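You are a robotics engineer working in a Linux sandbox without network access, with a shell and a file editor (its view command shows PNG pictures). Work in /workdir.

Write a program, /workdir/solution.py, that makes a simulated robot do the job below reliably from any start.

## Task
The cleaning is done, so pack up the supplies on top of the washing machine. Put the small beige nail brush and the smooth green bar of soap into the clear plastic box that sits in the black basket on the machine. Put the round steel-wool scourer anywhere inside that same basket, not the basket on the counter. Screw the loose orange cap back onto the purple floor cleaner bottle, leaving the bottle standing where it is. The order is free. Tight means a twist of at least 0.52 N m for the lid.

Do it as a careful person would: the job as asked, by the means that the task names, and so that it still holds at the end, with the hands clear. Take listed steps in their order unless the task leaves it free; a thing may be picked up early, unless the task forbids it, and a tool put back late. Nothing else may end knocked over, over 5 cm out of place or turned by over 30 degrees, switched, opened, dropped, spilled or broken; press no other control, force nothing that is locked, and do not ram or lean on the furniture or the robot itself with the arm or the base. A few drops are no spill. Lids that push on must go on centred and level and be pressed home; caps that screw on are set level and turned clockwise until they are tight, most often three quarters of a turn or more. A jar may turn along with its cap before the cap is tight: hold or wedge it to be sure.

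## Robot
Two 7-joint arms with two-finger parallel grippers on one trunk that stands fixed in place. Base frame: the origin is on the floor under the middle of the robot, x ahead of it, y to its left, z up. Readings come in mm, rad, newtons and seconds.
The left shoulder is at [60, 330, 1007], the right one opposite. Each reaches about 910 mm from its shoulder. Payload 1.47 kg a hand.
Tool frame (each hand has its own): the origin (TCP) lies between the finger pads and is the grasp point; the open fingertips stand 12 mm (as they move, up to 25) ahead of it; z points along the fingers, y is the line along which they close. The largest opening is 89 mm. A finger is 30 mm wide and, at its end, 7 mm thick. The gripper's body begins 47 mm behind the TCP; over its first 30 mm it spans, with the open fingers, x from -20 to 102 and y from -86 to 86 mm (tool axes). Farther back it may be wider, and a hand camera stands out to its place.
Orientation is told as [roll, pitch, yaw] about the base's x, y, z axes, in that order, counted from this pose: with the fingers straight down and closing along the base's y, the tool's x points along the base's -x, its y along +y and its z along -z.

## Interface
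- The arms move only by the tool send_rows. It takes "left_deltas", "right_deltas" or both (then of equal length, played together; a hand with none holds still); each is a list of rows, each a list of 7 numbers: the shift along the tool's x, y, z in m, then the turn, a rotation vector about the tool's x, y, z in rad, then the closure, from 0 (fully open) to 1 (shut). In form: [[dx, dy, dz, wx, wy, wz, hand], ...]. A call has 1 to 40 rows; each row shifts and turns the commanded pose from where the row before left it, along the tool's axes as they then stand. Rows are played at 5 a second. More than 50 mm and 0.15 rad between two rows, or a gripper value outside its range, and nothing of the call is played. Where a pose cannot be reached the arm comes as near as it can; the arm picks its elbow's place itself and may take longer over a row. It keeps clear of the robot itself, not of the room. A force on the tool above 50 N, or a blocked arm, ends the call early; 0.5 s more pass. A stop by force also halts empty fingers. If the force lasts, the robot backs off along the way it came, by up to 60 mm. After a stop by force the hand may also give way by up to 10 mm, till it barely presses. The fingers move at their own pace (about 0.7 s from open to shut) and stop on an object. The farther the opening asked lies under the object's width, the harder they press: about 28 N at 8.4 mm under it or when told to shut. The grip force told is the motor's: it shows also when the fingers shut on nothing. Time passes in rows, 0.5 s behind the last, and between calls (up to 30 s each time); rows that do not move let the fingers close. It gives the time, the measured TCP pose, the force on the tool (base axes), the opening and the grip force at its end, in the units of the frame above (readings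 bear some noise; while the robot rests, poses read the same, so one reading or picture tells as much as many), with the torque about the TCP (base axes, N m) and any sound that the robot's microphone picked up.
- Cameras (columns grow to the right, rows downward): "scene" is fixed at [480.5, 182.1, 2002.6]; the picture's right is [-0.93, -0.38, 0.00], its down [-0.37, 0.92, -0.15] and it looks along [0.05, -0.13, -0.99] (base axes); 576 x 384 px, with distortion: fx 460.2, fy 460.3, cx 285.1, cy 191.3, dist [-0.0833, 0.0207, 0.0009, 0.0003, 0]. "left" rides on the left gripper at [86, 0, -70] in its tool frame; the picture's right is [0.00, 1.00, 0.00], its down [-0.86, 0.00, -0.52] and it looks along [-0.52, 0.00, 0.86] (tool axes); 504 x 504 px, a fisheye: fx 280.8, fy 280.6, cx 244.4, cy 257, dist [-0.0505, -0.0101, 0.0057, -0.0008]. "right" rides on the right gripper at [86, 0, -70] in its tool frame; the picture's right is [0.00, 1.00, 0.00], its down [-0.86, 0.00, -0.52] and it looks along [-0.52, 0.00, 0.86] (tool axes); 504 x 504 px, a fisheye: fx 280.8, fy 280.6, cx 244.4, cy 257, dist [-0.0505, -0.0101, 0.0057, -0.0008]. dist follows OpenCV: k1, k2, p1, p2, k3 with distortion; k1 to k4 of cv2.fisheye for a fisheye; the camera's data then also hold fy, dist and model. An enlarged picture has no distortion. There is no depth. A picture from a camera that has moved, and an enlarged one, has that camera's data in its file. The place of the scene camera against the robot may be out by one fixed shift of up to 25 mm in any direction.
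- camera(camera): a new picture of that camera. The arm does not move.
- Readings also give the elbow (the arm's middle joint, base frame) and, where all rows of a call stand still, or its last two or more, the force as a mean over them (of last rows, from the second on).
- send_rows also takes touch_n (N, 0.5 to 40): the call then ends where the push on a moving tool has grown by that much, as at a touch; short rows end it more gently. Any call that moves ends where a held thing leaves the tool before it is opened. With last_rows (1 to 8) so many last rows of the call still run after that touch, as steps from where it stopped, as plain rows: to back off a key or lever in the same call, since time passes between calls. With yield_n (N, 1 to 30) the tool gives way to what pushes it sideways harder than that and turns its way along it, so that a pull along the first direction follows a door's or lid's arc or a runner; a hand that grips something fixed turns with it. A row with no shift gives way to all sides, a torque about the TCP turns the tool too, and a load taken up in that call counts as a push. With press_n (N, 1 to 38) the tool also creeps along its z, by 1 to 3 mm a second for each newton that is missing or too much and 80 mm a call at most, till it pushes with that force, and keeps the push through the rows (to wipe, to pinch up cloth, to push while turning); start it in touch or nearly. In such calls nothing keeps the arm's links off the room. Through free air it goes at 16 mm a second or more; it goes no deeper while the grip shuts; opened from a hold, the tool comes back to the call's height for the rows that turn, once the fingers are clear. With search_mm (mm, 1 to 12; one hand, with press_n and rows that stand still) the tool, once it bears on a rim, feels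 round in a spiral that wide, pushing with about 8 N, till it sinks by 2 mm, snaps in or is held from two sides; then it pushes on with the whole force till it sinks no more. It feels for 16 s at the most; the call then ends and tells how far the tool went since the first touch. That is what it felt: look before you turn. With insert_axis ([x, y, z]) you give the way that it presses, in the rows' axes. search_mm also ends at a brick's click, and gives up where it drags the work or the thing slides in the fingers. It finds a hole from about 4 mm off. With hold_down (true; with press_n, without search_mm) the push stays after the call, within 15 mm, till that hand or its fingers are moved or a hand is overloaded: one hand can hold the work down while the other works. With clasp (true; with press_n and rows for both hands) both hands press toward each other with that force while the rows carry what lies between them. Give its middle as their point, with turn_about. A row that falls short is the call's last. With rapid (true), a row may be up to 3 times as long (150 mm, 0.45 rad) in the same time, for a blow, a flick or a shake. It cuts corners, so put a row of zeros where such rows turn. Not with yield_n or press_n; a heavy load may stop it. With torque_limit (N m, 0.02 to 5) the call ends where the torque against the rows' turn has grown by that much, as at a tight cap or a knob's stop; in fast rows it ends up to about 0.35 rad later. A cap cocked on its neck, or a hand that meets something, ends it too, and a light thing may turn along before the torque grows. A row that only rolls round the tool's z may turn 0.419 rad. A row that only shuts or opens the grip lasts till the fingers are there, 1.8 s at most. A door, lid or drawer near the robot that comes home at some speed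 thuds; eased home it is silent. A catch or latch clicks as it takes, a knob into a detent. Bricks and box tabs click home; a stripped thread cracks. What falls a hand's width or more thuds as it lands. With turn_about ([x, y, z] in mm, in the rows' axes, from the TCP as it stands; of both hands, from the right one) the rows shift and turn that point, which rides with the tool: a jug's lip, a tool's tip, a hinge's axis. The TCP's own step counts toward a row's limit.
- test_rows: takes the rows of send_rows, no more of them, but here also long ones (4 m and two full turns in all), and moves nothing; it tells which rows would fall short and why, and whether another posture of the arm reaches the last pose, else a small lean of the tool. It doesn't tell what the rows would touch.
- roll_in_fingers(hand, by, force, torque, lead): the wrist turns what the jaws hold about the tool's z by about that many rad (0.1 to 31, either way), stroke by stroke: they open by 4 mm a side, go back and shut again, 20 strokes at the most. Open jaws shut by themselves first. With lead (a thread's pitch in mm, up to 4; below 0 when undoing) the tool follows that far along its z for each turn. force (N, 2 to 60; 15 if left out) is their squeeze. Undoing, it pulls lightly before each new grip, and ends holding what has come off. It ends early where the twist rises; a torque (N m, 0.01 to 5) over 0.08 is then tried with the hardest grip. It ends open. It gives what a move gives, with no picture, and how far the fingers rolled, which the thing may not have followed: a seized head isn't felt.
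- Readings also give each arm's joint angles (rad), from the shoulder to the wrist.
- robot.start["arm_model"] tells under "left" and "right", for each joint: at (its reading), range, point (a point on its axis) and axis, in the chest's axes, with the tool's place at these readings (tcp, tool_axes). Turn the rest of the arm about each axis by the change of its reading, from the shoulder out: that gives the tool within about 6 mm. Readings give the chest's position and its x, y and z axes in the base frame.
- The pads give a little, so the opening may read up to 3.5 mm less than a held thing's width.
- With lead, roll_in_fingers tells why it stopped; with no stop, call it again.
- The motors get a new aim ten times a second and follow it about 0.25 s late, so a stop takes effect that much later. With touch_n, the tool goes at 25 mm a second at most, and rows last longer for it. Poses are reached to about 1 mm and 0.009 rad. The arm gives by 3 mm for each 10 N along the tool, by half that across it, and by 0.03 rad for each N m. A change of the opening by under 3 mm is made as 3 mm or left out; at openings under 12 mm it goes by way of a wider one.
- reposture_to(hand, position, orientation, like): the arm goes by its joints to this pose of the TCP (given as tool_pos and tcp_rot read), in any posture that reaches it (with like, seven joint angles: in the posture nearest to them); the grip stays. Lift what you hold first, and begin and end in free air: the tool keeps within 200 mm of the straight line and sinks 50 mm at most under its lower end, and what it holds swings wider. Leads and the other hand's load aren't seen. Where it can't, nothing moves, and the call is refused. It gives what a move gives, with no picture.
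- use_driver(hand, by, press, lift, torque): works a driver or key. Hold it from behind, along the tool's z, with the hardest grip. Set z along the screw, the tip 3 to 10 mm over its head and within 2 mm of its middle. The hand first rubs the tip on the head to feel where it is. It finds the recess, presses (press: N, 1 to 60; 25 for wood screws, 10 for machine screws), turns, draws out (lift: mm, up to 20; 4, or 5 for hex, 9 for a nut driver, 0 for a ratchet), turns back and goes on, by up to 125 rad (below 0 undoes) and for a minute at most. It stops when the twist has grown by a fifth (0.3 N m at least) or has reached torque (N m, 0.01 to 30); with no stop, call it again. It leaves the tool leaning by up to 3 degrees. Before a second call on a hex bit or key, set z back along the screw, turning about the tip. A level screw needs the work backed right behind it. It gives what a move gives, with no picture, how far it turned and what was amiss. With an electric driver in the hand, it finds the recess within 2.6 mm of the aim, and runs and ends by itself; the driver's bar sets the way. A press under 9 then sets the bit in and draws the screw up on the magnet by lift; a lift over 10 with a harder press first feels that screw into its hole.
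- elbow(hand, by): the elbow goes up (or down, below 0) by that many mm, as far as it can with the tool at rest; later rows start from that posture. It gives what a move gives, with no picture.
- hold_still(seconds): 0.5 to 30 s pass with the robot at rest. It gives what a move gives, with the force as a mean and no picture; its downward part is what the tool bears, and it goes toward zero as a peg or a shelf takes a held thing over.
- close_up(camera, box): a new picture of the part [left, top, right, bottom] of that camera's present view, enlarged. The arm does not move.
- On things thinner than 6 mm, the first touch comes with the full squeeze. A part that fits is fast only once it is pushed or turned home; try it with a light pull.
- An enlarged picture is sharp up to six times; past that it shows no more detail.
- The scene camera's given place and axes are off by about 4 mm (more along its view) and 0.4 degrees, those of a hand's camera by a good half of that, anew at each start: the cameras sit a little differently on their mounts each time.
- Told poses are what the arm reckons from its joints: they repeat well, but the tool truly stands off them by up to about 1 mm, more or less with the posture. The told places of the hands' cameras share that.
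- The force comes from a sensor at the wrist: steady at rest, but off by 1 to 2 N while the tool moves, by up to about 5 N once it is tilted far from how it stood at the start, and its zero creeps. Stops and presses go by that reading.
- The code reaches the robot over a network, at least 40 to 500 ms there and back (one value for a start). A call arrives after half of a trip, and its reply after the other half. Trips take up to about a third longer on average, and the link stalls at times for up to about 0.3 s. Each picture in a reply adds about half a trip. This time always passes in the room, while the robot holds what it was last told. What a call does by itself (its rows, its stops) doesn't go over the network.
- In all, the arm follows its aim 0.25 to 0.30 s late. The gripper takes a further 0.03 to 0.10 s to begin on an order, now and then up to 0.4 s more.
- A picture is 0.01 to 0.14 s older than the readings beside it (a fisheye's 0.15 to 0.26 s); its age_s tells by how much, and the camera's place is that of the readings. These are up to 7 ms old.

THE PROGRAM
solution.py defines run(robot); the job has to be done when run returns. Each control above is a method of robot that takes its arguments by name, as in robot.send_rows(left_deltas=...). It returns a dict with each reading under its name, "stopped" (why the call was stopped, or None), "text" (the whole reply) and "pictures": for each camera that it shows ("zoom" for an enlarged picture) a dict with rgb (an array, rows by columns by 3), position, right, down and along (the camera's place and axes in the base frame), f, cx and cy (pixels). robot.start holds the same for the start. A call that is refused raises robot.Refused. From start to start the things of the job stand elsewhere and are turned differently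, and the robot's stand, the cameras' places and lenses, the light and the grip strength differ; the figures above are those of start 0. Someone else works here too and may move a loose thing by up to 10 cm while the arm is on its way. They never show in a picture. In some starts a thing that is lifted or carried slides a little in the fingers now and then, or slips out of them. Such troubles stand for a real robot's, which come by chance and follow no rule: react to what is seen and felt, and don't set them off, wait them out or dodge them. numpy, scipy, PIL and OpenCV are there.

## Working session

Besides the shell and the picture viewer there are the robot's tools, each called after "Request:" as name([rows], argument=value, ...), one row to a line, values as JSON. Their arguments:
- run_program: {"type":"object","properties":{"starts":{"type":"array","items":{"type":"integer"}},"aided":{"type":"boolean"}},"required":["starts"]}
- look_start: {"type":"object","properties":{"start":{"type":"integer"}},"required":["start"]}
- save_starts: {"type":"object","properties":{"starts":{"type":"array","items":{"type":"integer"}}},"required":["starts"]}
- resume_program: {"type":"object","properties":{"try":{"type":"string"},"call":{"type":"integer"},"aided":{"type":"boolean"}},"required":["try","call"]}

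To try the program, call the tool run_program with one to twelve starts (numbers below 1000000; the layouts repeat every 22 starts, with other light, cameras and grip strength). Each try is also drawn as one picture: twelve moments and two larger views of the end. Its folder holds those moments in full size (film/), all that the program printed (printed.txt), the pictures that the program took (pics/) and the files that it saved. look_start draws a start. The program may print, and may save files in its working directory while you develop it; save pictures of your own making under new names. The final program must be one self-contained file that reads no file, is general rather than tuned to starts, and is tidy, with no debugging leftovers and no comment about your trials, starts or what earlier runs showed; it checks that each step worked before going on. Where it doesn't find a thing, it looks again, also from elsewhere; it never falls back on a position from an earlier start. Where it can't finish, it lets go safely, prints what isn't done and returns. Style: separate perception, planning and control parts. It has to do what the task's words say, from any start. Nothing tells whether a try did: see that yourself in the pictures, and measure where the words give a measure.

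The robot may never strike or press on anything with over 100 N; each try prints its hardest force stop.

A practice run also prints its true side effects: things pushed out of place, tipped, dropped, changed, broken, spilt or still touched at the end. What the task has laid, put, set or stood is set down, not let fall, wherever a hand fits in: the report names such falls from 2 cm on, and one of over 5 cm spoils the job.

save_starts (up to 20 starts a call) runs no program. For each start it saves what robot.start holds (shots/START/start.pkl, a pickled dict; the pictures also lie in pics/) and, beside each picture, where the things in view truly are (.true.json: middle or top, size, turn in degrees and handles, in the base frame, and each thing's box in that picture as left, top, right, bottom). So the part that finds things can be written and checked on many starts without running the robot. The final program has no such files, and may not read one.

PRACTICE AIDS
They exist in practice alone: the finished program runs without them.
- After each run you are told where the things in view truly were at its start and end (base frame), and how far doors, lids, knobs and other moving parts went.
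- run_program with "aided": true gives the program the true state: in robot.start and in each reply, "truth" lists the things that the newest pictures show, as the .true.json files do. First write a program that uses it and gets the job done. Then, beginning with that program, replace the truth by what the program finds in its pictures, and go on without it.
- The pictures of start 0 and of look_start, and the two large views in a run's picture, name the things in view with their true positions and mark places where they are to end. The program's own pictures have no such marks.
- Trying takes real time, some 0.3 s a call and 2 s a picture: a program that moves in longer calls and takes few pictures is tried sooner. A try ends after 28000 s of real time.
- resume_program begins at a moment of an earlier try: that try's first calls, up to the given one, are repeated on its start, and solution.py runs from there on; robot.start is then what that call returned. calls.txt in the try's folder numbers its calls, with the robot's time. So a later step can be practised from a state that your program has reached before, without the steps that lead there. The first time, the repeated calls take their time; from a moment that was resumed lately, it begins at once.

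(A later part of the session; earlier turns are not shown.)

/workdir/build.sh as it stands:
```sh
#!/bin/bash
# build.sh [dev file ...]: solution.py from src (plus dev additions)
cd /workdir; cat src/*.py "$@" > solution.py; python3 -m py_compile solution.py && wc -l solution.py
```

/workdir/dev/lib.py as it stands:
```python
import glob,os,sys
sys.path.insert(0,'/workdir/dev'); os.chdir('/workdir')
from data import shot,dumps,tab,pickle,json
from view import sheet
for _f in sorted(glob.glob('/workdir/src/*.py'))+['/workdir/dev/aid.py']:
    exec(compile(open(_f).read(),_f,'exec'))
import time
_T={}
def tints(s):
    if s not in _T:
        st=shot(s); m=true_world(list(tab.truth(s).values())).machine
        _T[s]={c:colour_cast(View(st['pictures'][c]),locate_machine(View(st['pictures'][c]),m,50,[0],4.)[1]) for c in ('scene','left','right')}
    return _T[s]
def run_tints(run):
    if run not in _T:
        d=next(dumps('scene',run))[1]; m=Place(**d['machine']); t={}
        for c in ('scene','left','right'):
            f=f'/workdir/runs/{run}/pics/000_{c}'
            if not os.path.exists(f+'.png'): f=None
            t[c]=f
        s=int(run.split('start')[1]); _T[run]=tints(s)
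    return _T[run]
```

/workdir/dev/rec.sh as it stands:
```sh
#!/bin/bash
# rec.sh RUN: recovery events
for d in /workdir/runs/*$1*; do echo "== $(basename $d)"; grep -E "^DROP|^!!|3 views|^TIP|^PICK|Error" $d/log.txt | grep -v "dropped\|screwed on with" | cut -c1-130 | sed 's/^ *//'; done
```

```bash
cd /workdir && cat src/z_run.py src/e4_bottle.py
```

```text
# ======================================================================================
# The job
# ======================================================================================

GOALS = {"cap": "the cap is not screwed tight on the bottle", "soap": "the soap is not in the box",
         "brush": "the nail brush is not in the box", "scourer": "the scourer is not in the basket"}
ROUNDS, ATTEMPTS, TIPPINGS = 2, 4, 4
FAULTS = (Trouble, ArithmeticError, LookupError, ValueError, cv2.error)     # the others may come of a picture that makes no sense
LOOKOUTS = ((-150, -150), (-150, 150), (100, -150), (100, 150))    # on the machine's top


class Job:
    """The steps of the job, each of them checked and, where it went wrong, tried again."""

    def __init__(self, robot):
        self.body = Body(robot)
        self.eyes = Eyes(self.body)
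        self.hands, self.world = Hands(self.body, self.eyes), self.eyes.world

    def nearest_hands(self, place):
        return sorted(HANDS, key=lambda hand: np.linalg.norm(self.body.arms[hand].shoulder[:2] - place.xy))

    def seek(self, names, cameras=None):
        """Look from where the cameras are, then with the arms out of the way, then from over each part of the machine."""
        names = self.eyes.missing(names, cameras)
        free = [hand for hand in HANDS if hand not in self.hands.grips]
        if names:
            for hand in free:
                self.hands.rest(hand)
            names = self.eyes.missing(names)
        for place in (self.world.machine.shifted(*lookout) for lookout in LOOKOUTS):
            for hand in [hand for hand in self.nearest_hands(place) if hand in free][:1] if names else []:
                lookouts = plan_lookouts(self.hands.space(hand), place.point(0, 0, TOP_Z), self.body.joints(hand))
                if lookouts:
                    self.hands.travel(hand, lookouts)
                    names = self.eyes.missing(names, [hand])
                    self.hands.rest(hand)
        if names:
            raise Trouble(f"the {' and the '.join(names)} cannot be found")

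    def locate(self, name):
        """Know where a thing lies and, if that is in doubt, which way up."""
        world, hands, doubted = self.world, self.hands, name in self.eyes.doubted
        if doubted or name not in world.things:
            world.things.pop(name, None)
            self.seek([name])
        if doubted:
            place = world.things[name]
            for hand in self.nearest_hands(place):
                hands.rest(OTHER[hand])
                if reaches := plan_inspections(hands.space(hand), place.point(0, 0, place.z + 15), self.body.joints(hand)):
                    hands.inspect(hand, name, reaches)
                    break
            self.eyes.doubted.remove(name)

    def relay_spots(self, world, name):
        return relay_spots(world, name, [arm.shoulder for arm in self.body.arms.values()])

    def take(self, name, hands, choose):
        """Pick a thing up with the first of the hands for which choose(hand) has a grip; gives that hand, or None."""
        for hand in hands:
            if grip := choose(hand):
                self.hands.rest(OTHER[hand])
                self.hands.pick(hand, grip)
                return hand
        return None

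    def grip_for(self, name, find_spots, pitches=PITCHES):
        return lambda hand: plan_grip(Space(self.world, self.body.arms[hand]), name, find_spots(self.world, name), pitches)

    def fetch(self, name, goal, choose):
        """Get a thing into a hand that can bring it to its goal, if need be by way of a free spot on the machine."""
        hand = self.take(name, self.nearest_hands(goal), choose)
        if hand is None:
            helper = self.take(name, self.nearest_hands(self.world.things[name]), self.grip_for(name, self.relay_spots))
            if helper:
                self.hands.place(helper, self.relay_spots)
                self.seek([name], [helper, "scene"])
                hand = self.take(name, self.nearest_hands(goal), choose)
        if hand is None:
            del self.world.things[name]
            raise Trouble(f"neither hand can take the {name}")
        return hand

    def empty_hands(self):
        for hand in list(self.hands.grips):
            self.hands.rest(OTHER[hand])
            self.hands.place(hand, self.relay_spots)

    def packed(self, name):
        place = self.world.things.get(name)
        return place is not None and (self.world.in_basket if name == "scourer" else self.world.in_box)(place.xy)

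    def pack(self, name):
        """Bring a thing to its place. One that has fallen in there may lie anyhow, and is set down anew."""
        if name in self.hands.laid and self.packed(name):
            return
        self.locate(name)
        choose = self.grip_for(name, packing_spots)
        if self.packed(name) and not any(map(choose, HANDS)):
            print(f"The {name} fell into its place, and neither hand can take it there to set it down.")
            return
        hand = self.fetch(name, self.world.box, choose)
        self.hands.place(hand, packing_spots)
        self.eyes.missing([name], [hand, "scene"])
        if not self.packed(name):
            raise Trouble(GOALS[name])

    def tip_cap(self, pitch):
        """Take the cap and set it down on a free spot at this pitch; tells whether a hand could."""
        def spots(world, name):
            return tipped(self.relay_spots(world, name), name, pitch)

        hand = self.take("cap", self.nearest_hands(self.world.things["cap"]), self.grip_for("cap", spots, TIPPING_PITCHES))
        if hand:
            self.hands.place(hand, spots)
            self.eyes.doubted.add("cap")
        return bool(hand)

    def stand_cap_up(self):
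        """A cap that has tumbled is tipped till it stands on its open end; if it is upside down, then onto its side first."""
        for _ in range(TIPPINGS):
            self.locate("cap")
            cap = self.world.things["cap"]
            if cap.upright:
                return
            if not (cap.roll and self.tip_cap(np.pi / 2) or self.tip_cap(0.0)):
                break
        raise Trouble("the cap cannot be stood on its open end")

    def screw_cap_on(self):
        arms, hands, world = self.body.arms, self.hands, self.world
        if "cap" in world.things or hands.cap_run is None:
            self.stand_cap_up()
            hand = self.fetch("cap", world.bottle, lambda hand: plan_cap_grip(world, arms[hand], arms[OTHER[hand]]))
            hands.hold_bottle(hand)
            hands.seat_cap(hand)
        else:
            hand = max(self.nearest_hands(world.bottle),
                       key=lambda hand: bool(plan_capping(world, Grip.planned("cap", 0.0), arms[hand], arms[OTHER[hand]])))
            hands.hold_bottle(hand)
            hands.surround_cap(hand)
        print(f"The cap is screwed on with {hands.tighten_cap(hand):.2f} N m.")
        hands.withdraw(hand)
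        hands.withdraw(OTHER[hand])

    def attempt(self, step, *arguments):
        """Try a step till it works, from a safe state each time; tells whether it did."""
        for attempt in range(ATTEMPTS):
            try:
                if attempt or self.hands.exits:
                    self.hands.recover()
                step(*arguments)
                return True
            except FAULTS as trouble:
                print(f"Trouble: {trouble}")
        return False

    def do(self, name):
        self.eyes.missing(["box", "bottle"], ["scene"])
        self.empty_hands()
        try:
            if name == "cap":
                self.screw_cap_on()
            else:
                self.pack(name)
        except FAULTS:
            if name != "scourer":
                self.eyes.doubted.add(name)
            raise

    def finish(self):
        for hand in HANDS:
            if hand in self.hands.grips:
                self.hands.let_go(hand)
            self.hands.rest(hand)

    def survey(self):
        """Take a first look at everything; what seems to be packed already is looked for again when its turn comes."""
        self.eyes.missing(["box"], ["scene"])
        self.eyes.missing(["bottle", *SHAPES])
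        self.seek([name for name in ("box", "bottle") if getattr(self.world, name) is None])
        self.world.things = {name: place for name, place in self.world.things.items() if not self.world.in_basket(place.xy)}

    def work(self):
        """Do all that can be done; gives the names of what is left."""
        left = list(GOALS)
        for _ in range(ROUNDS if self.attempt(self.survey) else 0):
            left = [name for name in left if not self.attempt(self.do, name)]
        self.attempt(self.empty_hands)
        self.attempt(self.finish)
        return left


def run(robot):
    try:
        left = Job(robot).work()
    except FAULTS as trouble:
        print(f"Trouble: {trouble}")
        left = list(GOALS)
    print("Not done: " + "; ".join(GOALS[name] for name in left) if left else "All is packed, and the cap is tight.")


# ======================================================================================
# Planning: one hand holds the bottle while the other screws the cap on
# ======================================================================================

SIDE_WRISTS = ((0.0, 1.4), (0.0, -0.6), (1.5, 1.0), (-1.5, 1.0), (2.6, 0.8), (-2.6, 0.8))
HOLD_OPENING, SCREWING_OPENING = 84.0, 58.0
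HOLD_SHORTFALLS = np.arange(12.0, 33, 4)    # how far short of the bottle's middle the pads may press
CAP_HOVER, CAP_SINK = 38.0, 17.0    # the cap's edge over the neck while the hand looks, and under it once it is seated
SCREWING_Z = NECK_Z + 12            # height of the TCP
STROKE = 1.8                        # how far the wrist rolls for each new grip on the cap


def plan_bottle_holds(space):
    """Ways to take the bottle by its flat sides, best first."""
    bottle, arm = space.world.bottle, space.arm
    side, skew, dip, camera_up, height = np.array(list(itertools.product(
        (0, np.pi), np.radians((0, 11, -11)), np.radians((0, 15, 30, 45)), (0, 1), (110, 135, 155)))).T
    axes = np.where(camera_up[:, None, None] > 0, tool_axes(bottle.yaw + side + skew + np.pi, np.pi / 2 - dip),
                    tool_axes(bottle.yaw + side + skew, dip - np.pi / 2))
    balls = hand_balls(HOLD_OPENING)
    positions = bottle.point(0, 0, TOP_Z + height) - HOLD_SHORTFALLS[:, None, None] * unit(axes[..., 2] * (1, 1, 0))
    free = (space.hand_gap(positions, axes, balls, ["bottle"]) > 8) & (space.hand_gap(positions, axes, balls) > 5)
    deepest, fits = free.argmax(0), np.flatnonzero(free.any(0))
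    position = positions[deepest, np.arange(len(deepest))]
    index, q = arm.postures(position[fits], axes[fits], (0.0, -0.6, 0.6), SIDE_WRISTS)
    first = np.unique(np.round(q * 8), axis=0, return_index=True)[1]
    first = first[space.arm_gap(q[first], balls) > 0] if len(q) else first
    index, q = fits[index[first]], q[first]
    cost = 0.6 * dip[index] + 4 * np.abs(skew[index]) + 0.3 * np.abs(q[:, 2]) + 0.01 * np.abs(height[index] - 130)
    cost += (HOLD_SHORTFALLS[deepest[index]] / 22) ** 2
    reaches = []
    for back, up in ((80, 0), (55, 60), (20, 125)):
        if not len(q):
            break
        position_in, axes_in = position[index], axes[index]
        path, good = arm.trace(q, [(position_in - back * axes_in[..., 2] + up * Z, axes_in)], step=30.0)
        tools = arm.tool(path)
        gap = np.minimum(space.hand_gap(*tools, balls, ["bottle"]).min(1) - 8, space.arm_gap(path[:, ::-2], balls).min(1))
        good &= (gap > 0) & (space.hand_gap(*tools, balls).min(1) > 1)
        total = cost + crowding(gap) + 0.003 * up + 0.15 / (np.abs(path[..., 5]).min(1) + 0.05)
        reaches += [Reach(path[k, -1], [(position_in[k], axes_in[k])], q[k], total[k], HOLD_OPENING) for k in np.flatnonzero(good)]
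        index, q, cost = index[~good], q[~good], cost[~good]
    return sorted(reaches, key=lambda reach: reach.cost)


def plan_screwings(space, grip):
    """Ways to hold the cap over the bottle's neck, each with the balls that the arm sweeps to seat it and screw it on."""
    arm, bottle = space.arm, space.world.bottle
    yaws = np.arange(12) * np.pi / 6
    position, axes = grip.tool_poses(bottle.point(0, 0, NECK_Z + CAP_HOVER), turn(Z, yaws))
    index, q = arm.postures(position, axes, (0.0, -0.5, 0.5, -1.0, 1.0))
    keep = np.abs(q[:, 6]) + STROKE / 2 + 0.2 < arm.limits[6, 1]
    index, q = index[keep], q[keep]
    if not len(q):
        return []
    seated = position[index] - (CAP_HOVER + CAP_SINK) * Z
    path, good = arm.trace(q, [(seated, axes[index]), (bottle.point(0, 0, SCREWING_Z), tool_axes(yaws[index]))], step=40.0)
    halves, free = zip(*(arm.trace(path[:, -1], [(bottle.point(0, 0, SCREWING_Z), tool_axes(yaws[index] + way * STROKE / 2))])
                         for way in (-1, 1)))
    balls, screwings = hand_balls(SCREWING_OPENING), []
    for k in np.flatnonzero(good & np.all(free, 0)):
        strokes = np.vstack([half[k, ::-2] for half in halves])
        swept = np.vstack([path[k, ::2], strokes])
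        gap = min(space.arm_gap(swept, balls).min(), space.hand_gap(*arm.tool(swept), balls, ["bottle"]).min() - 8)
        if gap > 0:
            cover = np.vstack([arm.cover(p, balls) for p in (q[k], path[k, 2], halves[0][k, -1], halves[1][k, -1])]
                              + [arm.cover(p, balls)[len(ARM_BALLS):] for p in strokes])
            cost = crowding(gap) + 0.3 * abs(q[k, 2]) + 0.05 * abs(q[k, 6])
            screwings.append((Reach(q[k], [], path[k, -1], cost, SCREWING_OPENING), cover))
    return screwings


def plan_capping(world, grip, screwing_arm, holding_arm):
    """Pairs of ways for the screwing and the holding arm that keep clear of each other, best first."""
    holds = plan_bottle_holds(Space(world, holding_arm))[:250]
    if not holds:
        return []
    balls = hand_balls(HOLD_OPENING)
    covers = np.array([np.vstack([holding_arm.cover(q, balls) for q in (hold.entry, hold.final)]) for hold in holds])
    hold_costs, pairs = np.array([hold.cost for hold in holds]), []
    for screwing, cover in plan_screwings(Space(world, screwing_arm), grip):
        gap = ball_gap(covers[..., :3], covers[0, :, 3], cover[:, :3], cover[:, 3]) - ARM_MARGIN
        cost = screwing.cost + hold_costs + crowding(gap)
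        pairs += [(cost[k], screwing, holds[k]) for k in np.flatnonzero(gap > 0)]
    return sorted(pairs, key=lambda pair: pair[0])


def plan_cap_grip(world, screwing_arm, holding_arm):
    """The most upright grip with which one arm takes the cap easily and can then screw it on, or None."""
    options = []
    for pitch in PITCHES:
        grip = Grip.planned("cap", pitch)
        options += [(pick.cost + 2 * abs(pitch), grip) for pick in plan_picks(Space(world, screwing_arm), grip)[:1]]
    options.sort(key=lambda option: option[0])
    return next((grip for _, grip in options[:3] if plan_capping(world, grip, screwing_arm, holding_arm)), None)
```

```bash
cd /workdir && ./build.sh dev/log.py dev/drop.py && dev/rec.sh 026 && cat dev/d34.py | head -60
```

```text
2299 solution.py
== 026_start164
PICK left cap 10
DROP cap [([452.0, 59.0, 868.0], 0)]
fit_tumbled cap 3 views #47 share 0.90 pitch 0 roll 0 yaw 5 z 850 err [-0.  2. -6.] tilt 0 true 0 
PICK left cap 0
== 026_start165
PICK left cap 10
DROP cap [([490.0, -41.0, 861.0], 34)]
fit_tumbled cap 3 views #49 share 0.87 pitch 36 roll 180 yaw -1 z 850 err [1. 2. 1.] tilt 144 true 34 
TIP_CAP 1.5707963267948966
== 026_start166
PICK left cap 20
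DROP cap [([503.0, 86.0, 868.0], 0)]
fit_tumbled cap 3 views #43 share 0.89 pitch 0 roll 0 yaw 42 z 850 err [-0. -4. -6.] tilt 0 true 0 
PICK left cap -10
== 026_start167
PICK left cap 10
DROP cap [([489.0, 7.0, 857.0], 90)]
fit_tumbled cap 3 views #46 share 0.66 pitch 90 roll 0 yaw -2 z 847 err [3. 1. 2.] tilt 90 true 90 
TIP_CAP 0.0
== 026_start168
PICK left cap 10
DROP cap [([436.0, 32.0, 866.0], 13)]
fit_tumbled cap 3 views #47 share 0.88 pitch 15 roll 0 yaw 166 z 855 err [-1.  2.  1.] tilt 15 true 13 
TIP_CAP 0.0
== 026_start169
PICK left cap 10
DROP cap [([369.0, 87.0, 862.0], 180)]
fit_tumbled cap 3 views #49 share 0.75 pitch 0 roll 180 yaw 25 z 850 err [-2. -1.  0.] tilt 180 true 180 
TIP_CAP 1.5707963267948966
from cases import *
import lib
C=all_cases('024'); seen={}
for name in ('cap','brush'):
  for c in C:
    t=c['truth'].get(TN[name])
    if not t or c['c']!='close_up' or t['centre'][2]>880 or t['centre'][2]<800: continue
    p=Place(*t['centre'][:2],np.radians(t['yaw'])); key=(c['run'],name,c['cam']=='scene',(t.get('tilt') or 0)//20)
    if aimed(c,p) and key not in seen and (t.get('tilt',0)>20 or c['run'][-1] in '26'):
        seen[key]=1; v=view_of(c); t0=time.time(); s,q=fit_tumbled([v],name,p.shifted(4,-4,.1))
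        ax=turn(Z,q.yaw)@turn(Y,q.pitch)@turn(X,q.roll); cen=q.point(0,0,q.z+SHAPES[name].height/2)
        print(c['run'][-3:],c['n'],c['cam'],name,'share %.2f'%s,'err',(cen-t['centre']).round(),'tilt %.0f true'%np.degrees(np.arccos(ax[2,2])),t.get('tilt'),'under %.2f'%underside_sign(v,name,cen+ax[:,2]*9*(name=='brush'),ax),'%.2f'%underside_sign(v,name,cen+ax[:,2]*9*(name=='brush'),ax@turn(X,np.pi)),'%.1fs'%(time.time()-t0))
```

Request:
run_program(starts=[165,167,169], aided=true)

```text
start 165: the program ran to its end; ended at 1305 s after 1115 calls; force stops 0; side effects: steel scourer on the floor; picture: runs/027_start165/film.png
truly, at the start (base frame, mm): nail brush middle [690.0, -210.0, 867.0], turned 90.0 degrees; clear box top [835.0, 210.0, 858.0], turned -96.0 degrees; bar of soap middle [439.0, -211.0, 868.0], turned 92.0 degrees; steel scourer middle [383.0, -28.0, 867.0], turned 84.0 degrees; spare basket middle [810.0, 215.0, 923.0], turned -96.0 degrees; cleaner bottle middle [394.0, 190.0, 975.0], turned 0.0 degrees; lid middle [400.0, 60.0, 862.0], turned 0.0 degrees; checked cloth middle [493.0, -659.0, 933.0], its own corners [[498.0, -564.0, 861.0], [485.0, -758.0, 858.0], [511.0, -757.0, 894.0], [518.0, -554.0, 896.0]], 15% lying open
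truly, at the end (base frame, mm): nail brush middle [837.0, 246.0, 875.0], turned 174.0 degrees; clear box top [835.0, 210.0, 858.0], turned -96.0 degrees; bar of soap middle [829.0, 177.0, 873.0], turned -7.0 degrees; steel scourer middle [277.0, 12.0, 33.0], turned 146.0 degrees; spare basket middle [810.0, 215.0, 923.0], turned -96.0 degrees; cleaner bottle middle [395.0, 189.0, 974.0], turned -1.0 degrees; lid middle [395.0, 189.0, 1090.0], turned 127.0 degrees; old coir scourer middle [75.0, 534.0, 1364.0]
truly, parts that move: washer power button slides from 0 (shut) to 2 (open) mm: -0 at the start, -0 to -0 on the way, -0 at the end; washer start button slides from 0 (shut) to 2 (open) mm: -0 at the start, -0 to -0 on the way, -0 at the end; washing machine lid turns from 0 (shut) to 98 (open) degrees: -0 at the start, -0 to -0 on the way, -0 at the end; washer water valve turns from 0 (shut) to 90 (open) degrees: -0 at the start, -0 to -0 on the way, -0 at the end; first louvre pane turns from 0 (shut) to 55 (open) degrees: 0 at the start, 0 to 0 on the way, 0 at the end
DROP cap [([489.0, -41.0, 861.0], 40)]
Trouble: dropped
Trouble: stopped (left hand): the held thing left the tool; the commanded pose is now the measured one
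The cap is screwed on with 0.79 N m.
Trouble: stopped in row 6 (left hand): the held thing left the tool; the commanded pose is now the measured one
DROP soap [([430.0, -27.0, 867.0], 7)]
Trouble: dropped
Trouble: stopped in row 3 (left hand): the held thing left the tool; the commanded pose is now the measured one
Trouble: the fingers did not get hold of the soap
DROP brush [([470.0, -61.0, 873.0], 77)]
Trouble: dropped
Trouble: stopped in row 2 (left hand): the held thing left the tool; the commanded pose is now the measured one
DROP brush [([502.0, -25.0, 873.0], 180)]
Trouble: dropped
Trouble: the scourer is no longer there
Trouble: the scourer cannot be found
Not done: the scourer is not in the basket
calls 1115 time 1304.9

start 167: the program ran to its end; ended at 587 s after 483 calls; force stops 0; side effects: nail brush tipped; nail brush was dropped, not set down; nail brush was let fall 13 cm into its place; picture: runs/027_start167/film.png
truly, at the start (base frame, mm): nail brush middle [690.0, -210.0, 867.0], turned 90.0 degrees; clear box top [739.0, 241.0, 858.0], turned 108.0 degrees; bar of soap middle [439.0, -211.0, 867.0], turned 92.0 degrees; steel scourer middle [410.0, -33.0, 867.0], turned 0.0 degrees; spare basket middle [762.0, 247.0, 923.0], turned 108.0 degrees; cleaner bottle middle [394.0, 190.0, 975.0], turned 0.0 degrees; lid middle [400.0, 60.0, 862.0], turned 0.0 degrees
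truly, at the end (base frame, mm): nail brush middle [521.0, 81.0, 873.0], turned 55.0 degrees; clear box top [739.0, 242.0, 858.0], turned 108.0 degrees; bar of soap middle [752.0, 205.0, 873.0], turned 169.0 degrees; steel scourer middle [751.0, 255.0, 891.0], turned -129.0 degrees; spare basket middle [762.0, 247.0, 923.0], turned 108.0 degrees; cleaner bottle middle [395.0, 189.0, 974.0], turned 10.0 degrees; lid middle [395.0, 189.0, 1090.0], turned 74.0 degrees
truly, parts that move: washer power button slides from 0 (shut) to 2 (open) mm: -0 at the start, -0 to -0 on the way, -0 at the end; washer start button slides from 0 (shut) to 2 (open) mm: -0 at the start, -0 to -0 on the way, -0 at the end; washing machine lid turns from 0 (shut) to 98 (open) degrees: -0 at the start, -0 to -0 on the way, -0 at the end
DROP cap [([494.0, 32.0, 867.0], 57)]
Trouble: dropped
The cap is screwed on with 0.79 N m.
DROP soap [([406.0, -37.0, 882.0], 35)]
Trouble: dropped
Trouble: the left arm finds no way
DROP brush [([564.0, 180.0, 868.0], 90)]
Trouble: dropped
Trouble: the brush is no longer there
DROP brush [([539.0, 69.0, 872.0], 80)]
Trouble: dropped
Trouble: stopped in row 2 (left hand): the held thing left the tool; the commanded pose is now the measured one
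Not done: the nail brush is not in the box
calls 483 time 587.0

start 169: the program ran to its end; ended at 1087 s after 898 calls; force stops 0; side effects: nail brush was dropped, not set down; floor cleaner/cap was dropped, not set down; picture: runs/027_start169/film.png
truly, at the start (base frame, mm): nail brush middle [690.0, -210.0, 867.0], turned 90.0 degrees; clear box top [695.0, 133.0, 858.0], turned 63.0 degrees; bar of soap middle [439.0, -211.0, 868.0], turned 92.0 degrees; steel scourer middle [412.0, -87.0, 869.0], turned 8.0 degrees; spare basket middle [716.0, 121.0, 923.0], turned 63.0 degrees; cleaner bottle middle [411.0, 195.0, 974.0], turned -79.0 degrees; washer start button middle [407.0, -137.0, 850.0], slid to -0.0 (shut 0.0, open 2.0); washer power button middle [388.0, -102.0, 850.0], slid to -0.0 (shut 0.0, open 2.0)
truly, at the end (base frame, mm): nail brush middle [709.0, 167.0, 875.0], turned 18.0 degrees; clear box top [695.0, 133.0, 858.0], turned 63.0 degrees; bar of soap middle [680.0, 100.0, 873.0], turned 153.0 degrees; steel scourer middle [190.0, -14.0, 63.0], turned -136.0 degrees; spare basket middle [716.0, 121.0, 923.0], turned 63.0 degrees; cleaner bottle middle [410.0, 196.0, 974.0], turned -79.0 degrees; lid middle [410.0, 196.0, 1090.0], turned -137.0 degrees
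truly, parts that move: washer start button slides from 0 (shut) to 2 (open) mm: -0 at the start, -0 to -0 on the way, -0 at the end; washer power button slides from 0 (shut) to 2 (open) mm: -0 at the start, -0 to -0 on the way, -0 at the end; washing machine lid turns from 0 (shut) to 98 (open) degrees: -0 at the start, -0 to -0 on the way, -0 at the end; first louvre pane turns from 0 (shut) to 55 (open) degrees: 0 at the start, 0 to 0 on the way, 0 at the end; second louvre pane turns from 0 (shut) to 55 (open) degrees: 0 at the start, 0 to 0 on the way, 0 at the end; louvre lever turns from 0 (shut) to 55 (open) degrees: 0 at the start, 0 to 0 on the way, 0 at the end; washer water valve turns from 0 (shut) to 90 (open) degrees: -0 at the start, -0 to -0 on the way, -0 at the end
DROP cap [([465.0, -153.0, 868.0], 0)]
Trouble: dropped
The cap is screwed on with 0.78 N m.
DROP soap [([487.0, -121.0, 871.0], 180)]
Trouble: dropped
DROP brush [([373.0, -14.0, 867.0], 180)]
DROP brush [([481.0, -77.0, 873.0], 180)]
Trouble: stopped in row 5 (left hand): the held thing left the tool; the commanded pose is now the measured one
Trouble: stopped (left hand): the held thing left the tool; the commanded pose is now the measured one
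Trouble: the brush has slipped out of the fingers
Trouble: the scourer is no longer there
Trouble: the scourer cannot be found
Trouble: stopped in row 7 (left hand): the held thing left the tool; the commanded pose is now the measured one
Trouble: stopped in row 5 (left hand): the held thing left the tool; the commanded pose is now the measured one
Trouble: the scourer cannot be found
Not done: the scourer is not in the basket
calls 898 time 1087.3
```

```bash
cd /workdir && dev/rec.sh 027; grep -n "" runs/027_start165/log.txt | grep -n "MOVED" | head -20
```

```text
== 027_start165
PICK left cap 10
DROP cap [([489.0, -41.0, 861.0], 40)]
fit_tumbled cap 3 views #49 share 0.84 pitch 39 roll 180 yaw 1 z 849 err [1. 2. 0.] tilt 141 true 40 
TIP_CAP 1.5707963267948966
PICK right cap 30
fit_tumbled cap 3 views #82 share 0.66 pitch 90 roll 0 yaw -91 z 857 err [-1.  0. -1.] tilt 90 true 90 
TIP_CAP 0.0
PICK left cap -55
fit_tumbled cap 3 views #120 share 0.71 pitch 0 roll 0 yaw 9 z 850 err [-1. -1.  0.] tilt 0 true 0 
PICK left cap 0
!! Trouble: stopped (left hand): the held thing left the tool; the commanded pose is now the measured one
fit_tumbled cap 3 views #147 share 0.55 pitch 58 roll 180 yaw -152 z 851 err [-2. -1.  1.] tilt 122 true 0 
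TIP_CAP 1.5707963267948966
PICK left cap 30
fit_tumbled cap 3 views #181 share 0.79 pitch 0 roll 0 yaw 107 z 850 err [2. 1. 0.] tilt 0 true 0 
PICK left cap 0
PICK left soap -20
!! Trouble: stopped in row 6 (left hand): the held thing left the tool; the commanded pose is now the measured one
fit_tumbled soap 3 views #281 share 0.69 pitch -0 roll -12 yaw 100 z 850 err [ 1.  1. -1.] tilt 12 true 4 
PICK left soap -20
DROP soap [([430.0, -27.0, 867.0], 7)]
fit_tumbled soap 3 views #323 share 0.78 pitch -2 roll -21 yaw 90 z 850 err [ 0.  1. -2.] tilt 21 true 7 
PICK left soap -20
!! Trouble: stopped in row 3 (left hand): the held thing left the tool; the commanded pose is now the measured one
fit_tumbled soap 3 views #356 share 0.71 pitch -1 roll -20 yaw 91 z 850 err [-1.  2. -1.] tilt 20 true 4 
PICK left soap -20
!! Trouble: the fingers did not get hold of the soap
PICK left brush -30
DROP brush [([470.0, -61.0, 873.0], 77)]
fit_tumbled brush 3 views #409 share 0.76 pitch -0 roll -112 yaw 65 z 862 err [15. -5.  6.] tilt 112 true 77 
PICK left brush -20
!! Trouble: stopped in row 2 (left hand): the held thing left the tool; the commanded pose is now the measured one
fit_tumbled brush 3 views #440 share 0.77 pitch -1 roll -112 yaw 73 z 861 err [16. -3.  5.] tilt 112 true 77 
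PICK left brush -20
DROP brush [([502.0, -25.0, 873.0], 180)]
fit_tumbled brush 3 views #475 share 0.81 pitch 0 roll 180 yaw 62 z 860 err [0. 2. 4.] tilt 180 true 180 
PICK left brush -30
PICK left scourer -30
!! Trouble: the scourer is no longer there
!! Trouble: the scourer cannot be found
!! Trouble: the scourer cannot be found
!! Trouble: the scourer cannot be found
fit_tumbled soap 3 views #773 share 0.72 pitch 0 roll 0 yaw 86 z 850 err [1. 2. 0.] tilt 0 true 11 
PICK left soap -30
!! Trouble: the scourer cannot be found
!! Trouble: the scourer cannot be found
!! Trouble: the scourer cannot be found
!! Trouble: the scourer cannot be found
!! Not done: the scourer is not in the basket
== 027_start167
PICK left cap 10
DROP cap [([494.0, 32.0, 867.0], 57)]
fit_tumbled cap 3 views #46 share 0.84 pitch 55 roll 0 yaw 40 z 861 err [2. 1. 6.] tilt 55 true 57 
TIP_CAP 0.0
PICK left cap 30
fit_tumbled cap 3 views #76 share 0.59 pitch 0 roll 0 yaw 10 z 850 err [2. 1. 0.] tilt 0 true 0 
PICK left cap 0
PICK left soap -10
DROP soap [([406.0, -37.0, 882.0], 35)]
fit_tumbled soap 3 views #189 share 0.70 pitch -33 roll 7 yaw 92 z 867 err [-2. -1. -0.] tilt 34 true 35 
PICK left soap -10
PICK left brush -20
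!! Trouble: the left arm finds no way
fit_tumbled brush 3 views #243 share 0.80 pitch 0 roll -0 yaw 90 z 850 err [ 1. -1.  0.] tilt 0 true 0 
PICK left brush -30
DROP brush [([564.0, 180.0, 868.0], 90)]
fit_tumbled brush 3 views #276 share 0.72 pitch 0 roll -90 yaw 90 z 850 err [ 4.  1. -1.] tilt 90 true 90 
PICK left brush -10
!! Trouble: the brush is no longer there
fit_tumbled brush 3 views #299 share 0.76 pitch 0 roll -90 yaw 90 z 850 err [ 4.  2. -1.] tilt 90 true 90 
PICK left brush -10
!! Trouble: the brush is no longer there
PICK left scourer -10
fit_tumbled brush 3 views #387 share 0.68 pitch 0 roll 90 yaw -89 z 850 err [ 0.  2. -1.] tilt 90 true 90 
PICK left brush 10
!! Trouble: the brush is no longer there
fit_tumbled brush 3 views #413 share 0.76 pitch 0 roll -90 yaw 90 z 850 err [ 5.  0. -1.] tilt 90 true 90 
PICK left brush 20
DROP brush [([539.0, 69.0, 872.0], 80)]
fit_tumbled brush 3 views #442 share 0.68 pitch 5 roll 110 yaw 54 z 860 err [-12.  12.   5.] tilt 109 true 80 
PICK left brush 0
!! Trouble: stopped in row 2 (left hand): the held thing left the tool; the commanded pose is now the measured one
fit_tumbled brush 3 views #470 share 0.89 pitch 4 roll 119 yaw 55 z 865 err [-10.  11.   9.] tilt 119 true 70 
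PICK left brush 0
!! Trouble: stopped in row 2 (left hand): the held thing left the tool; the commanded pose is now the measured one
!! Not done: the nail brush is not in the box
== 027_start169
PICK left cap 10
DROP cap [([465.0, -153.0, 868.0], 0)]
fit_tumbled cap 3 views #56 share 0.76 pitch 0 roll 0 yaw -71 z 857 err [0. 1. 1.] tilt 0 true 0 
PICK left cap 0
PICK left soap -10
DROP soap [([487.0, -121.0, 871.0], 180)]
fit_tumbled soap 3 views #158 share 0.83 pitch 0 roll -0 yaw 111 z 858 err [0. 1. 2.] tilt 0 true 180 
PICK left soap 0
PICK left brush -20
DROP brush [([373.0, -14.0, 867.0], 180)]
fit_tumbled brush 3 views #227 share 0.82 pitch 0 roll -180 yaw 28 z 850 err [1. 0. 0.] tilt 180 true 180 
PICK left brush -10
DROP brush [([481.0, -77.0, 873.0], 180)]
fit_tumbled brush 3 views #263 share 0.86 pitch 0 roll -180 yaw 177 z 862 err [-0.  0.  6.] tilt 180 true 180 
PICK left brush 0
!! Trouble: stopped in row 5 (left hand): the held thing left the tool; the commanded pose is now the measured one
fit_tumbled brush 3 views #295 share 0.85 pitch 0 roll -180 yaw 175 z 861 err [-1.  0.  5.] tilt 180 true 180 
PICK left brush -10
!! Trouble: stopped (left hand): the held thing left the tool; the commanded pose is now the measured one
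!! Trouble: the brush has slipped out of the fingers
PICK left scourer 0
!! Trouble: the scourer is no longer there
!! Trouble: the scourer cannot be found
!! Trouble: the scourer cannot be found
fit_tumbled brush 3 views #512 share 0.54 pitch 6 roll 73 yaw 129 z 858 err [ 1. -3.  4.] tilt 73 true 83 
PICK left brush -20
!! Trouble: stopped in row 7 (left hand): the held thing left the tool; the commanded pose is now the measured one
fit_tumbled brush 3 views #541 share 0.88 pitch 0 roll -0 yaw 117 z 850 err [-0. -1.  0.] tilt 0 true 0 
PICK left brush -10
!! Trouble: stopped in row 5 (left hand): the held thing left the tool; the commanded pose is now the measured one
fit_tumbled brush 3 views #568 share 0.92 pitch 0 roll -0 yaw 117 z 850 err [ 0. -1.  0.] tilt 0 true 0 
PICK left brush -10
!! Trouble: the scourer cannot be found
!! Trouble: the scourer cannot be found
!! Trouble: the scourer cannot be found
!! Trouble: the scourer cannot be found
!! Not done: the scourer is not in the basket
192:192:  ** MOVED cap [562. -19. 871.] [570. -14. 862.] 1.0 4.0 0
333:333:  ** MOVED scourer [383. -28. 867.] [362. -24. 868.] 84.0 82.0 0
417:417:  ** MOVED scourer [361. -24. 867.] [242.  23.  73.] 81.0 149.0 154
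421:421:  ** MOVED scourer [242.  23.  73.] [277.  12.  33.] 149.0 146.0 116
440:440:  ** MOVED brush [ 690. -210.  867.] [ 683. -210.  867.] 90.0 89.0 0
481:481:  ** MOVED brush [470. -62. 873.] [482. -67. 873.] 65.0 72.0 77
516:516:  ** MOVED brush [483. -67. 873.] [494. -73. 874.] 71.0 73.0 88
```

View /workdir/runs/027_start165/film.png

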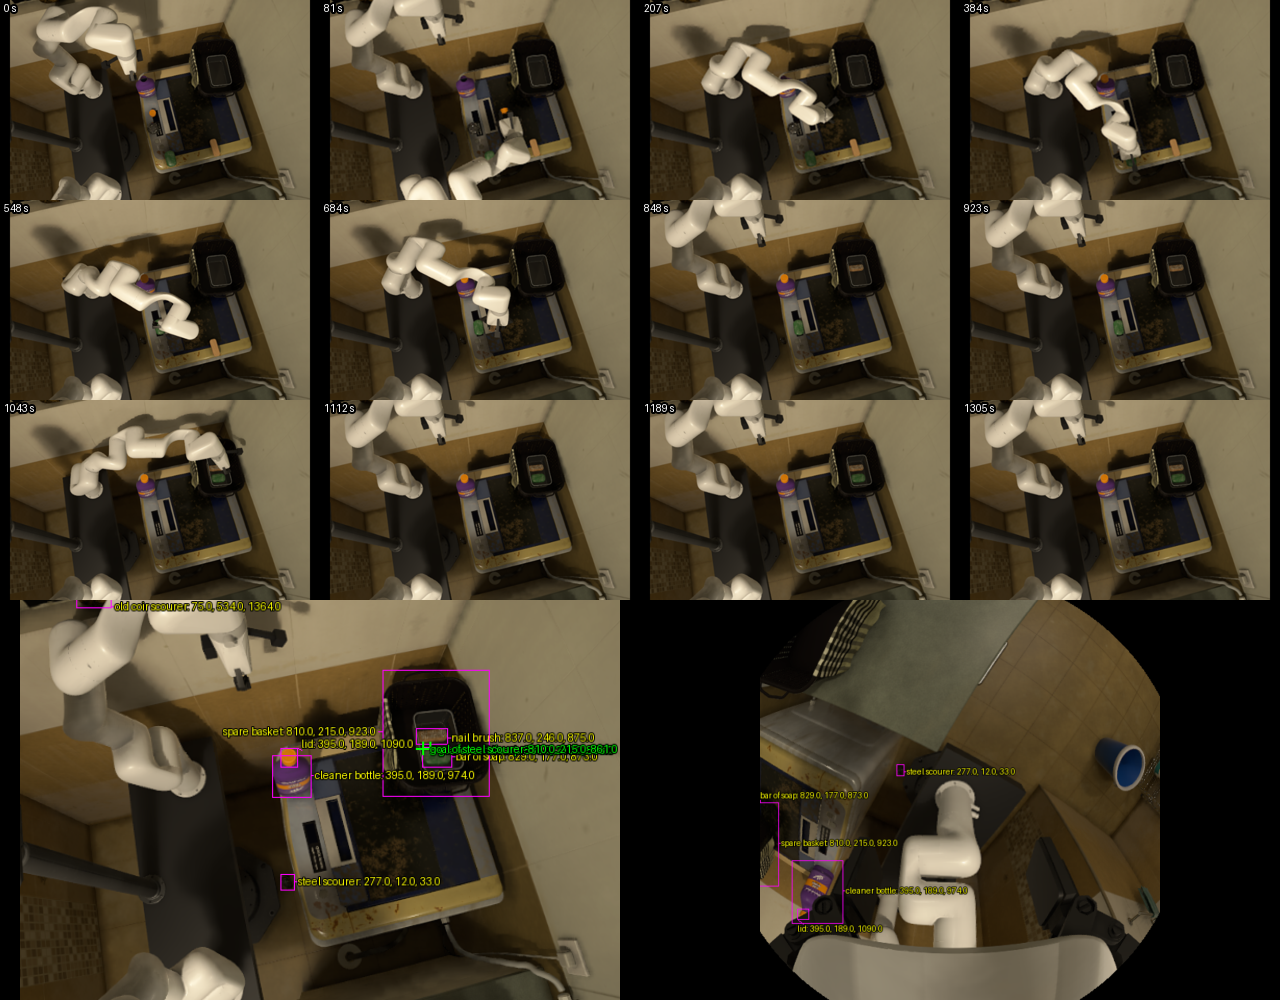

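```bash
cd /workdir && sed -n 285,425p runs/027_start165/log.txt | grep -v "fit_thing\|plan_grip" | cut -c1-200
```

```text
PICK left soap -20
  #251 t376 repost l  [ 628.8 -121.4  989.3] w 58.0 0.0 F [-0.3, 0.5, -0.4] 0.0 
  #252 t378 repost l  [ 441.9 -205.9  985.2] w 58.0 0.1 F [-0.7, 0.4, -0.3] 0.03 
    find soap by left #254 (437 -209 92) err (-2 2 0) tilt 5 z 867 
  #255 t382 send_r l  [ 440.6 -206.9  985.3] w 85.1 0.1 F [-0.6, 0.5, -0.4] 0.03 
  #256 t384 send_r l  [ 438.  -203.7  930.4] w 85.1 0.0 F [-0.8, 0.0, -0.1] 0.04 
    find soap by left #258 (438 -209 92) err (-1 2 -0) tilt 5 z 867 
  #259 t386 send_r l  [ 437.9 -203.9  930.9] w 85.1 0.1 F [-0.7, 0.2, -0.3] 0.03 
  #260 t388 send_r l {'touch_n': 3} [ 437.3 -203.6  880.4] w 85.1 0.1 F [-0.7, 0.2, -0.2] 0.04 
  #261 t390 send_r l  [ 437.5 -203.6  881.1] w 54.4 24.5 F [-0.5, 0.2, 0.4] 0.05 
  #262 t392 send_r l  [ 438.4 -203.7  931. ] w 45.2 0.1 F [-0.7, 0.3, -0.1] 0.02 stopped in row 6 (left hand): the held thing left the tool
!! Trouble: stopped in row 6 (left hand): the held thing left the tool; the commanded pose is now the measured one
RECOVER
  #263 t394 hold_s r  [ 194.8 -563.9 1290.4] w 84.4 0.1 F [-0.4, 0.6, -0.5] 0.02 
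  #264 t396 send_r l  [ 438.3 -203.7  930.9] w 85.1 0.0 F [-0.6, 0.2, 0.0] 0.02 
  #265 t398 send_r l  [ 441.4 -205.3  985.4] w 85.1 0.1 F [-0.8, 0.4, -0.6] 0.03 
    find box by scene #266 (830 211 84) err (-5 1 -0) tilt None z 858 
    find bottle by scene #267 (395 189 182) err (-0 -0 3) tilt 0 z 974 
SEEK ['soap']
    fit_tumbled soap 1 views #269 share 0.90 pitch -3 roll -19 yaw 100 z 850 err [-2.  2. -1.] tilt 20 true 4 
    find soap by left #269 (428 -206 100) err (-2 2 0) tilt 4 z 866 
REST left
  #270 t402 repost l  [ 329.9  330.7 1290. ] w 85.1 0.2 F [-0.7, -0.2, -0.2] -0.01 
  #271 t406 repost r  [ 504.7 -259.7 1200.3] w 84.4 0.0 F [-0.3, 0.7, -0.6] 0.02 
  #272 t408 repost r  [ 530.7 -199.1 1029.5] w 84.4 0.0 F [-0.6, 0.6, -0.6] 0.07 
  #273 t409 send_r r  [ 530.2 -200.5 1030.1] w 84.4 0.2 F [-0.3, 0.7, -0.6] 0.05 
  #276 t412 send_r r  [ 512.4  -61.8 1029.4] w 84.4 0.0 F [-0.6, 0.1, -0.6] 0.05 
  #279 t415 send_r r  [ 382.5 -114.9 1028.1] w 84.4 0.0 F [-0.3, 0.8, -0.6] 0.06 
    fit_tumbled soap 3 views #281 share 0.69 pitch -0 roll -12 yaw 100 z 850 err [ 1.  1. -1.] tilt 12 true 4 
    inspect done 
REST right
  #282 t420 repost r  [ 270.2 -245.  1211.1] w 84.4 0.0 F [-0.3, 0.6, -0.8] 0.07 
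  #283 t423 repost r  [ 194.  -564.5 1290.4] w 84.4 0.0 F [-0.5, 0.5, -0.2] 0.02 
PICK left soap -20
  #284 t426 repost l  [ 430.5 -201.5  985.9] w 85.1 0.1 F [-0.5, 0.5, -0.1] 0.02 
    find soap by left #286 (428 -206 100) err (-2 2 0) tilt 4 z 866 
  #287 t429 send_r l  [ 427.  -201.9  930.9] w 85.1 0.1 F [-0.9, 0.2, 0.0] 0.05 
    find soap by left #289 (429 -206 99) err (-1 2 -1) tilt 4 z 866 
  #290 t431 send_r l  [ 428.1 -201.6  930.3] w 85.1 0.0 F [-0.8, 0.4, -0.3] 0.04 
  #291 t434 send_r l {'touch_n': 3} [ 428.2 -201.7  880.5] w 85.1 0.0 F [-0.9, 0.1, 0.2] 0.06 
  #292 t436 send_r l  [ 428.  -201.7  880.4] w 54.7 24.1 F [-0.8, 0.2, -0.2] 0.04 
  #293 t439 send_r l  [ 431.3 -201.8  986.2] w 54.4 23.2 F [-0.6, 0.0, -1.2] 0.03 
  #294 t442 send_r l  [393.  -27.8 945.4] w 54.4 23.8 F [-0.8, 0.7, -0.8] 0.0 
  ** MOVED scourer [383. -28. 867.] [362. -24. 868.] 84.0 82.0 0
  #295 t444 send_r l  [393.  -28.1 945.3] w 79.6 0.2 F [-0.7, 0.5, 0.2] -0.01 
  #296 t446 hold_s r  [ 194.9 -563.8 1289.5] w 84.4 0.1 F [-0.5, 0.5, -0.9] 0.02 
  #297 t449 send_r l  [ 431.2 -202.2  986. ] w 79.6 0.1 F [-0.9, 0.3, -0.4] 0.04 
DROP soap [([430.0, -27.0, 867.0], 7)]
!! Trouble: dropped
RECOVER
  #299 t451 hold_s r  [ 195.1 -563.9 1290. ] w 84.4 0.0 F [-0.6, 0.5, -0.6] 0.03 
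    find box by scene #300 (830 211 84) err (-5 1 -0) tilt None z 858 
    find bottle by scene #301 (395 189 182) err (-0 -0 3) tilt 0 z 974 
SEEK ['soap']
    fit_tumbled soap 1 views #303 share 0.60 pitch 17 roll -8 yaw 88 z 841 err [ -2.   2. -11.] tilt 19 true 7 
    find soap by left #303 (428 -25 88) err (-2 2 -1) tilt 7 z 867 
    fit_tumbled soap 1 views #305 share 0.53 pitch 2 roll 13 yaw -90 z 850 err [ 2. 12. -2.] tilt 13 true 7 
    fit_tumbled soap 1 views #306 share 0.49 pitch -17 roll -80 yaw -104 z 865 err [-25. -26.  13.] tilt 81 true 7 
    fit_tumbled soap 1 views #307 share 0.22 pitch 0 roll -90 yaw -104 z 838 err [ -4.  53. -14.] tilt 90 true 7 
    fit_tumbled soap 1 views #308 share 0.40 pitch 27 roll 81 yaw 76 z 850 err [-19.  -3.  -2.] tilt 82 true 7 
    fit_tumbled soap 1 views #309 share 0.39 pitch 49 roll 77 yaw 70 z 875 err [-30. -45.  23.] tilt 81 true 7 
    fit_tumbled soap 1 views #310 share 0.23 pitch 32 roll -78 yaw 82 z 837 err [ -8.  37. -15.] tilt 80 true 7 
    find soap by right #310 NOT FOUND 
    find soap by scene #311 NOT FOUND 
REST left
  #312 t460 repost l  [ 329.4  330.2 1290.6] w 79.6 0.1 F [-0.5, 0.3, -0.9] -0.02 
  #313 t462 repost r  [ 493.4 -317.1 1198.6] w 84.4 0.1 F [-0.4, 1.1, -0.6] -0.05 
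  #314 t465 repost r  [ 434.1 -126.6 1021.2] w 84.4 0.1 F [-0.4, 0.7, -1.0] 0.06 
  #315 t466 send_r r  [ 435.1 -127.  1021.2] w 84.4 0.1 F [-0.4, 0.9, -0.6] 0.07 
  #318 t469 send_r r  [ 572.  -109.5 1020.2] w 84.4 0.0 F [-0.1, 0.8, -1.1] 0.06 
  #321 t472 send_r r  [ 520.9   20.4 1022.2] w 84.4 0.2 F [-0.2, 0.8, -0.7] 0.07 
    fit_tumbled soap 3 views #323 share 0.78 pitch -2 roll -21 yaw 90 z 850 err [ 0.  1. -2.] tilt 21 true 7 
    inspect done 
REST right
  #324 t476 repost r  [ 663.1 -329.2 1185.6] w 84.4 0.1 F [0.1, 0.3, -0.6] 0.02 
  #325 t479 repost r  [ 194.2 -563.3 1290.5] w 84.4 0.1 F [-0.8, 0.6, -0.5] 0.02 
PICK left soap -20
  #326 t482 repost l  [441.  -31.  991.5] w 79.6 0.0 F [-0.6, 0.0, -0.7] -0.06 
    find soap by left #328 (430 -28 90) err (-0 -1 1) tilt 7 z 867 
    find bottle by left #328 NOT FOUND 
  #329 t485 send_r l  [441.  -30.9 991.6] w 84.4 0.1 F [-0.4, -0.2, -0.5] -0.07 
  #330 t486 send_r l  [440.5 -33.6 936.3] w 84.4 0.1 F [-0.7, 0.1, -0.7] -0.07 
    find soap by left #332 (430 -28 90) err (0 -1 1) tilt 7 z 867 
    find bottle by left #332 NOT FOUND 
  #333 t488 send_r l  [441.6 -32.6 936.9] w 84.4 0.1 F [-0.6, 0.1, -0.4] -0.07 
  #334 t492 send_r l {'touch_n': 3} [441.9 -32.5 887.2] w 84.8 0.4 F [0.6, 0.2, -1.5] -0.03 stopped in row 11 (left hand): TOUCH
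  #335 t493 send_r l  [440.8 -32.8 890. ] w 84.4 0.1 F [-0.4, 0.3, -1.0] -0.05 
  #336 t494 send_r l  [441.1 -33.1 892.8] w 45.5 5.1 F [0.6, 0.8, 5.0] -0.05 
  #337 t496 send_r l  [440.3 -33.1 918.4] w 43.6 0.1 F [-0.3, 0.2, -0.5] -0.04 stopped in row 3 (left hand): the held thing left the tool
!! Trouble: stopped in row 3 (left hand): the held thing left the tool; the commanded pose is now the measured one
RECOVER
  #338 t497 hold_s r  [ 194.8 -563.7 1289.9] w 84.4 0.0 F [-0.3, 1.0, -0.5] 0.03 
  #339 t500 send_r l  [440.4 -33.  918.4] w 84.4 0.1 F [-0.5, 0.2, -0.9] -0.06 
  #340 t502 send_r l  [440.6 -30.4 991.6] w 84.4 0.0 F [-0.7, 0.2, -0.9] -0.06 
    find box by scene #341 (830 211 84) err (-5 1 -0) tilt None z 858 
    find bottle by scene #342 (395 189 182) err (-0 -0 3) tilt 0 z 974 
SEEK ['soap']
    fit_tumbled soap 1 views #344 share 0.85 pitch 3 roll -23 yaw 93 z 850 err [-0. -0. -1.] tilt 23 true 4 
    find soap by left #344 (426 -27 93) err (-0 -0 2) tilt 4 z 866 
REST left
  #345 t507 repost l  [ 329.8  329.7 1290.2] w 84.4 0.0 F [-0.4, 0.3, -0.5] -0.02 
  #346 t511 repost r  [ 451.  -262.1 1151.7] w 84.4 0.0 F [-0.5, 0.6, -0.3] 0.04 
  #347 t513 repost r  [ 431.9 -128.8 1029.5] w 84.4 0.1 F [-0.2, 0.8, -0.6] 0.07 
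  #348 t514 send_r r  [ 432.7 -130.1 1029.7] w 84.4 0.1 F [-0.8, 0.3, -0.5] 0.03 
  #351 t517 send_r r  [ 569.9 -110.3 1029.5] w 84.4 0.1 F [-0.7, 0.0, -1.1] 0.02 
  #354 t520 send_r r  [ 517.4   17.9 1030.2] w 84.4 0.0 F [-0.6, 0.6, -0.6] 0.05 
    fit_tumbled soap 3 views #356 share 0.71 pitch -1 roll -20 yaw 91 z 850 err [-1.  2. -1.] tilt 20 true 4 
    inspect done 
REST right
  #357 t524 repost r  [ 659.6 -317.7 1198.6] w 84.4 0.0 F [-1.0, 0.7, -0.7] -0.02 
  #358 t526 repost r  [ 193.7 -564.2 1289.9] w 84.4 0.0 F [-0.9, 0.3, -0.8] 0.02 
PICK left soap -20
  #359 t530 repost l  [436.6 -30.4 992. ] w 84.4 0.1 F [-0.2, 0.3, -0.9] -0.03 
    find soap by left #361 (425 -28 92) err (-1 -1 1) tilt 4 z 866 
    find bottle by left #361 NOT FOUND 
  #362 t533 send_r l  [435.8 -32.4 936.5] w 84.4 0.1 F [-0.7, 0.5, -0.1] -0.05 
    find soap by left #364 (425 -28 92) err (-1 -1 1) tilt 4 z 866 
    find bottle by left #364 NOT FOUND 
  #365 t535 send_r l  [437.  -32.9 936.4] w 84.4 0.2 F [-0.6, 0.2, -0.4] -0.05 
  #366 t538 send_r l {'touch_n': 3} [436.4 -32.4 890.2] w 84.4 0.0 F [-1.0, -0.2, 0.5] -0.06 stopped in row 10 (left hand): TOUCH
  #367 t539 send_r l  [436.3 -32.8 891.6] w 84.4 0.1 F [-0.5, 0.1, -0.7] -0.05 
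  ** MOVED scourer [361. -24. 867.] [242.  23.  73.] 81.0 149.0 154
  #368 t541 send_r l  [437.  -33.4 893.6] w 45.2 1.6 F [0.5, 0.0, 2.6] -0.05 
!! Trouble: the fingers did not get hold of the soap
RECOVER
  ** MOVED scourer [242.  23.  73.] [277.  12.  33.] 149.0 146.0 116
  #369 t542 hold_s r  [ 194.7 -563.5 1289.6] w 84.4 0.0 F [-0.5, 0.6, -0.5] 0.03 
  #370 t545 send_r l  [435.9 -32.4 892. ] w 84.8 0.0 F [-0.1, -0.2, -0.9] -0.05 
  #371 t547 send_r l  [436.8 -30.9 992. ] w 84.8 0.1 F [-0.3, 0.2, -1.0] -0.04 
    find box by scene #372 (830 211 84) err (-5 1 -0) tilt None z 858 
```

```bash
cd /workdir && grep -n "MOVED" runs/027_start169/log.txt runs/027_start167/log.txt | cut -c1-150; grep -n "DROP brush" runs/027_start169/log.txt
```

```text
runs/027_start169/log.txt:155:  ** MOVED scourer [412. -87. 869.] [194. -42.  79.] 8.0 -120.0 121
runs/027_start169/log.txt:157:  ** MOVED scourer [194. -42.  79.] [190. -14.  63.] -120.0 -136.0 180
runs/027_start169/log.txt:225:  ** MOVED brush [ 690. -210.  867.] [ 682. -210.  867.] 90.0 90.0 0
runs/027_start167/log.txt:66:  ** MOVED scourer [410. -33. 867.] [394.  19. 868.] 0.0 1.0 0
runs/027_start167/log.txt:294:  ** MOVED brush [ 690. -210.  867.] [ 682. -211.  867.] 90.0 90.0 0
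runs/027_start167/log.txt:533:  ** MOVED brush [538.  71. 872.] [531.  77. 873.] 55.0 55.0 70
runs/027_start167/log.txt:567:  ** MOVED brush [531.  77. 873.] [524.  82. 873.] 55.0 55.0 74
232:DROP brush [([373.0, -14.0, 867.0], 180)]
283:DROP brush [([481.0, -77.0, 873.0], 180)]
```

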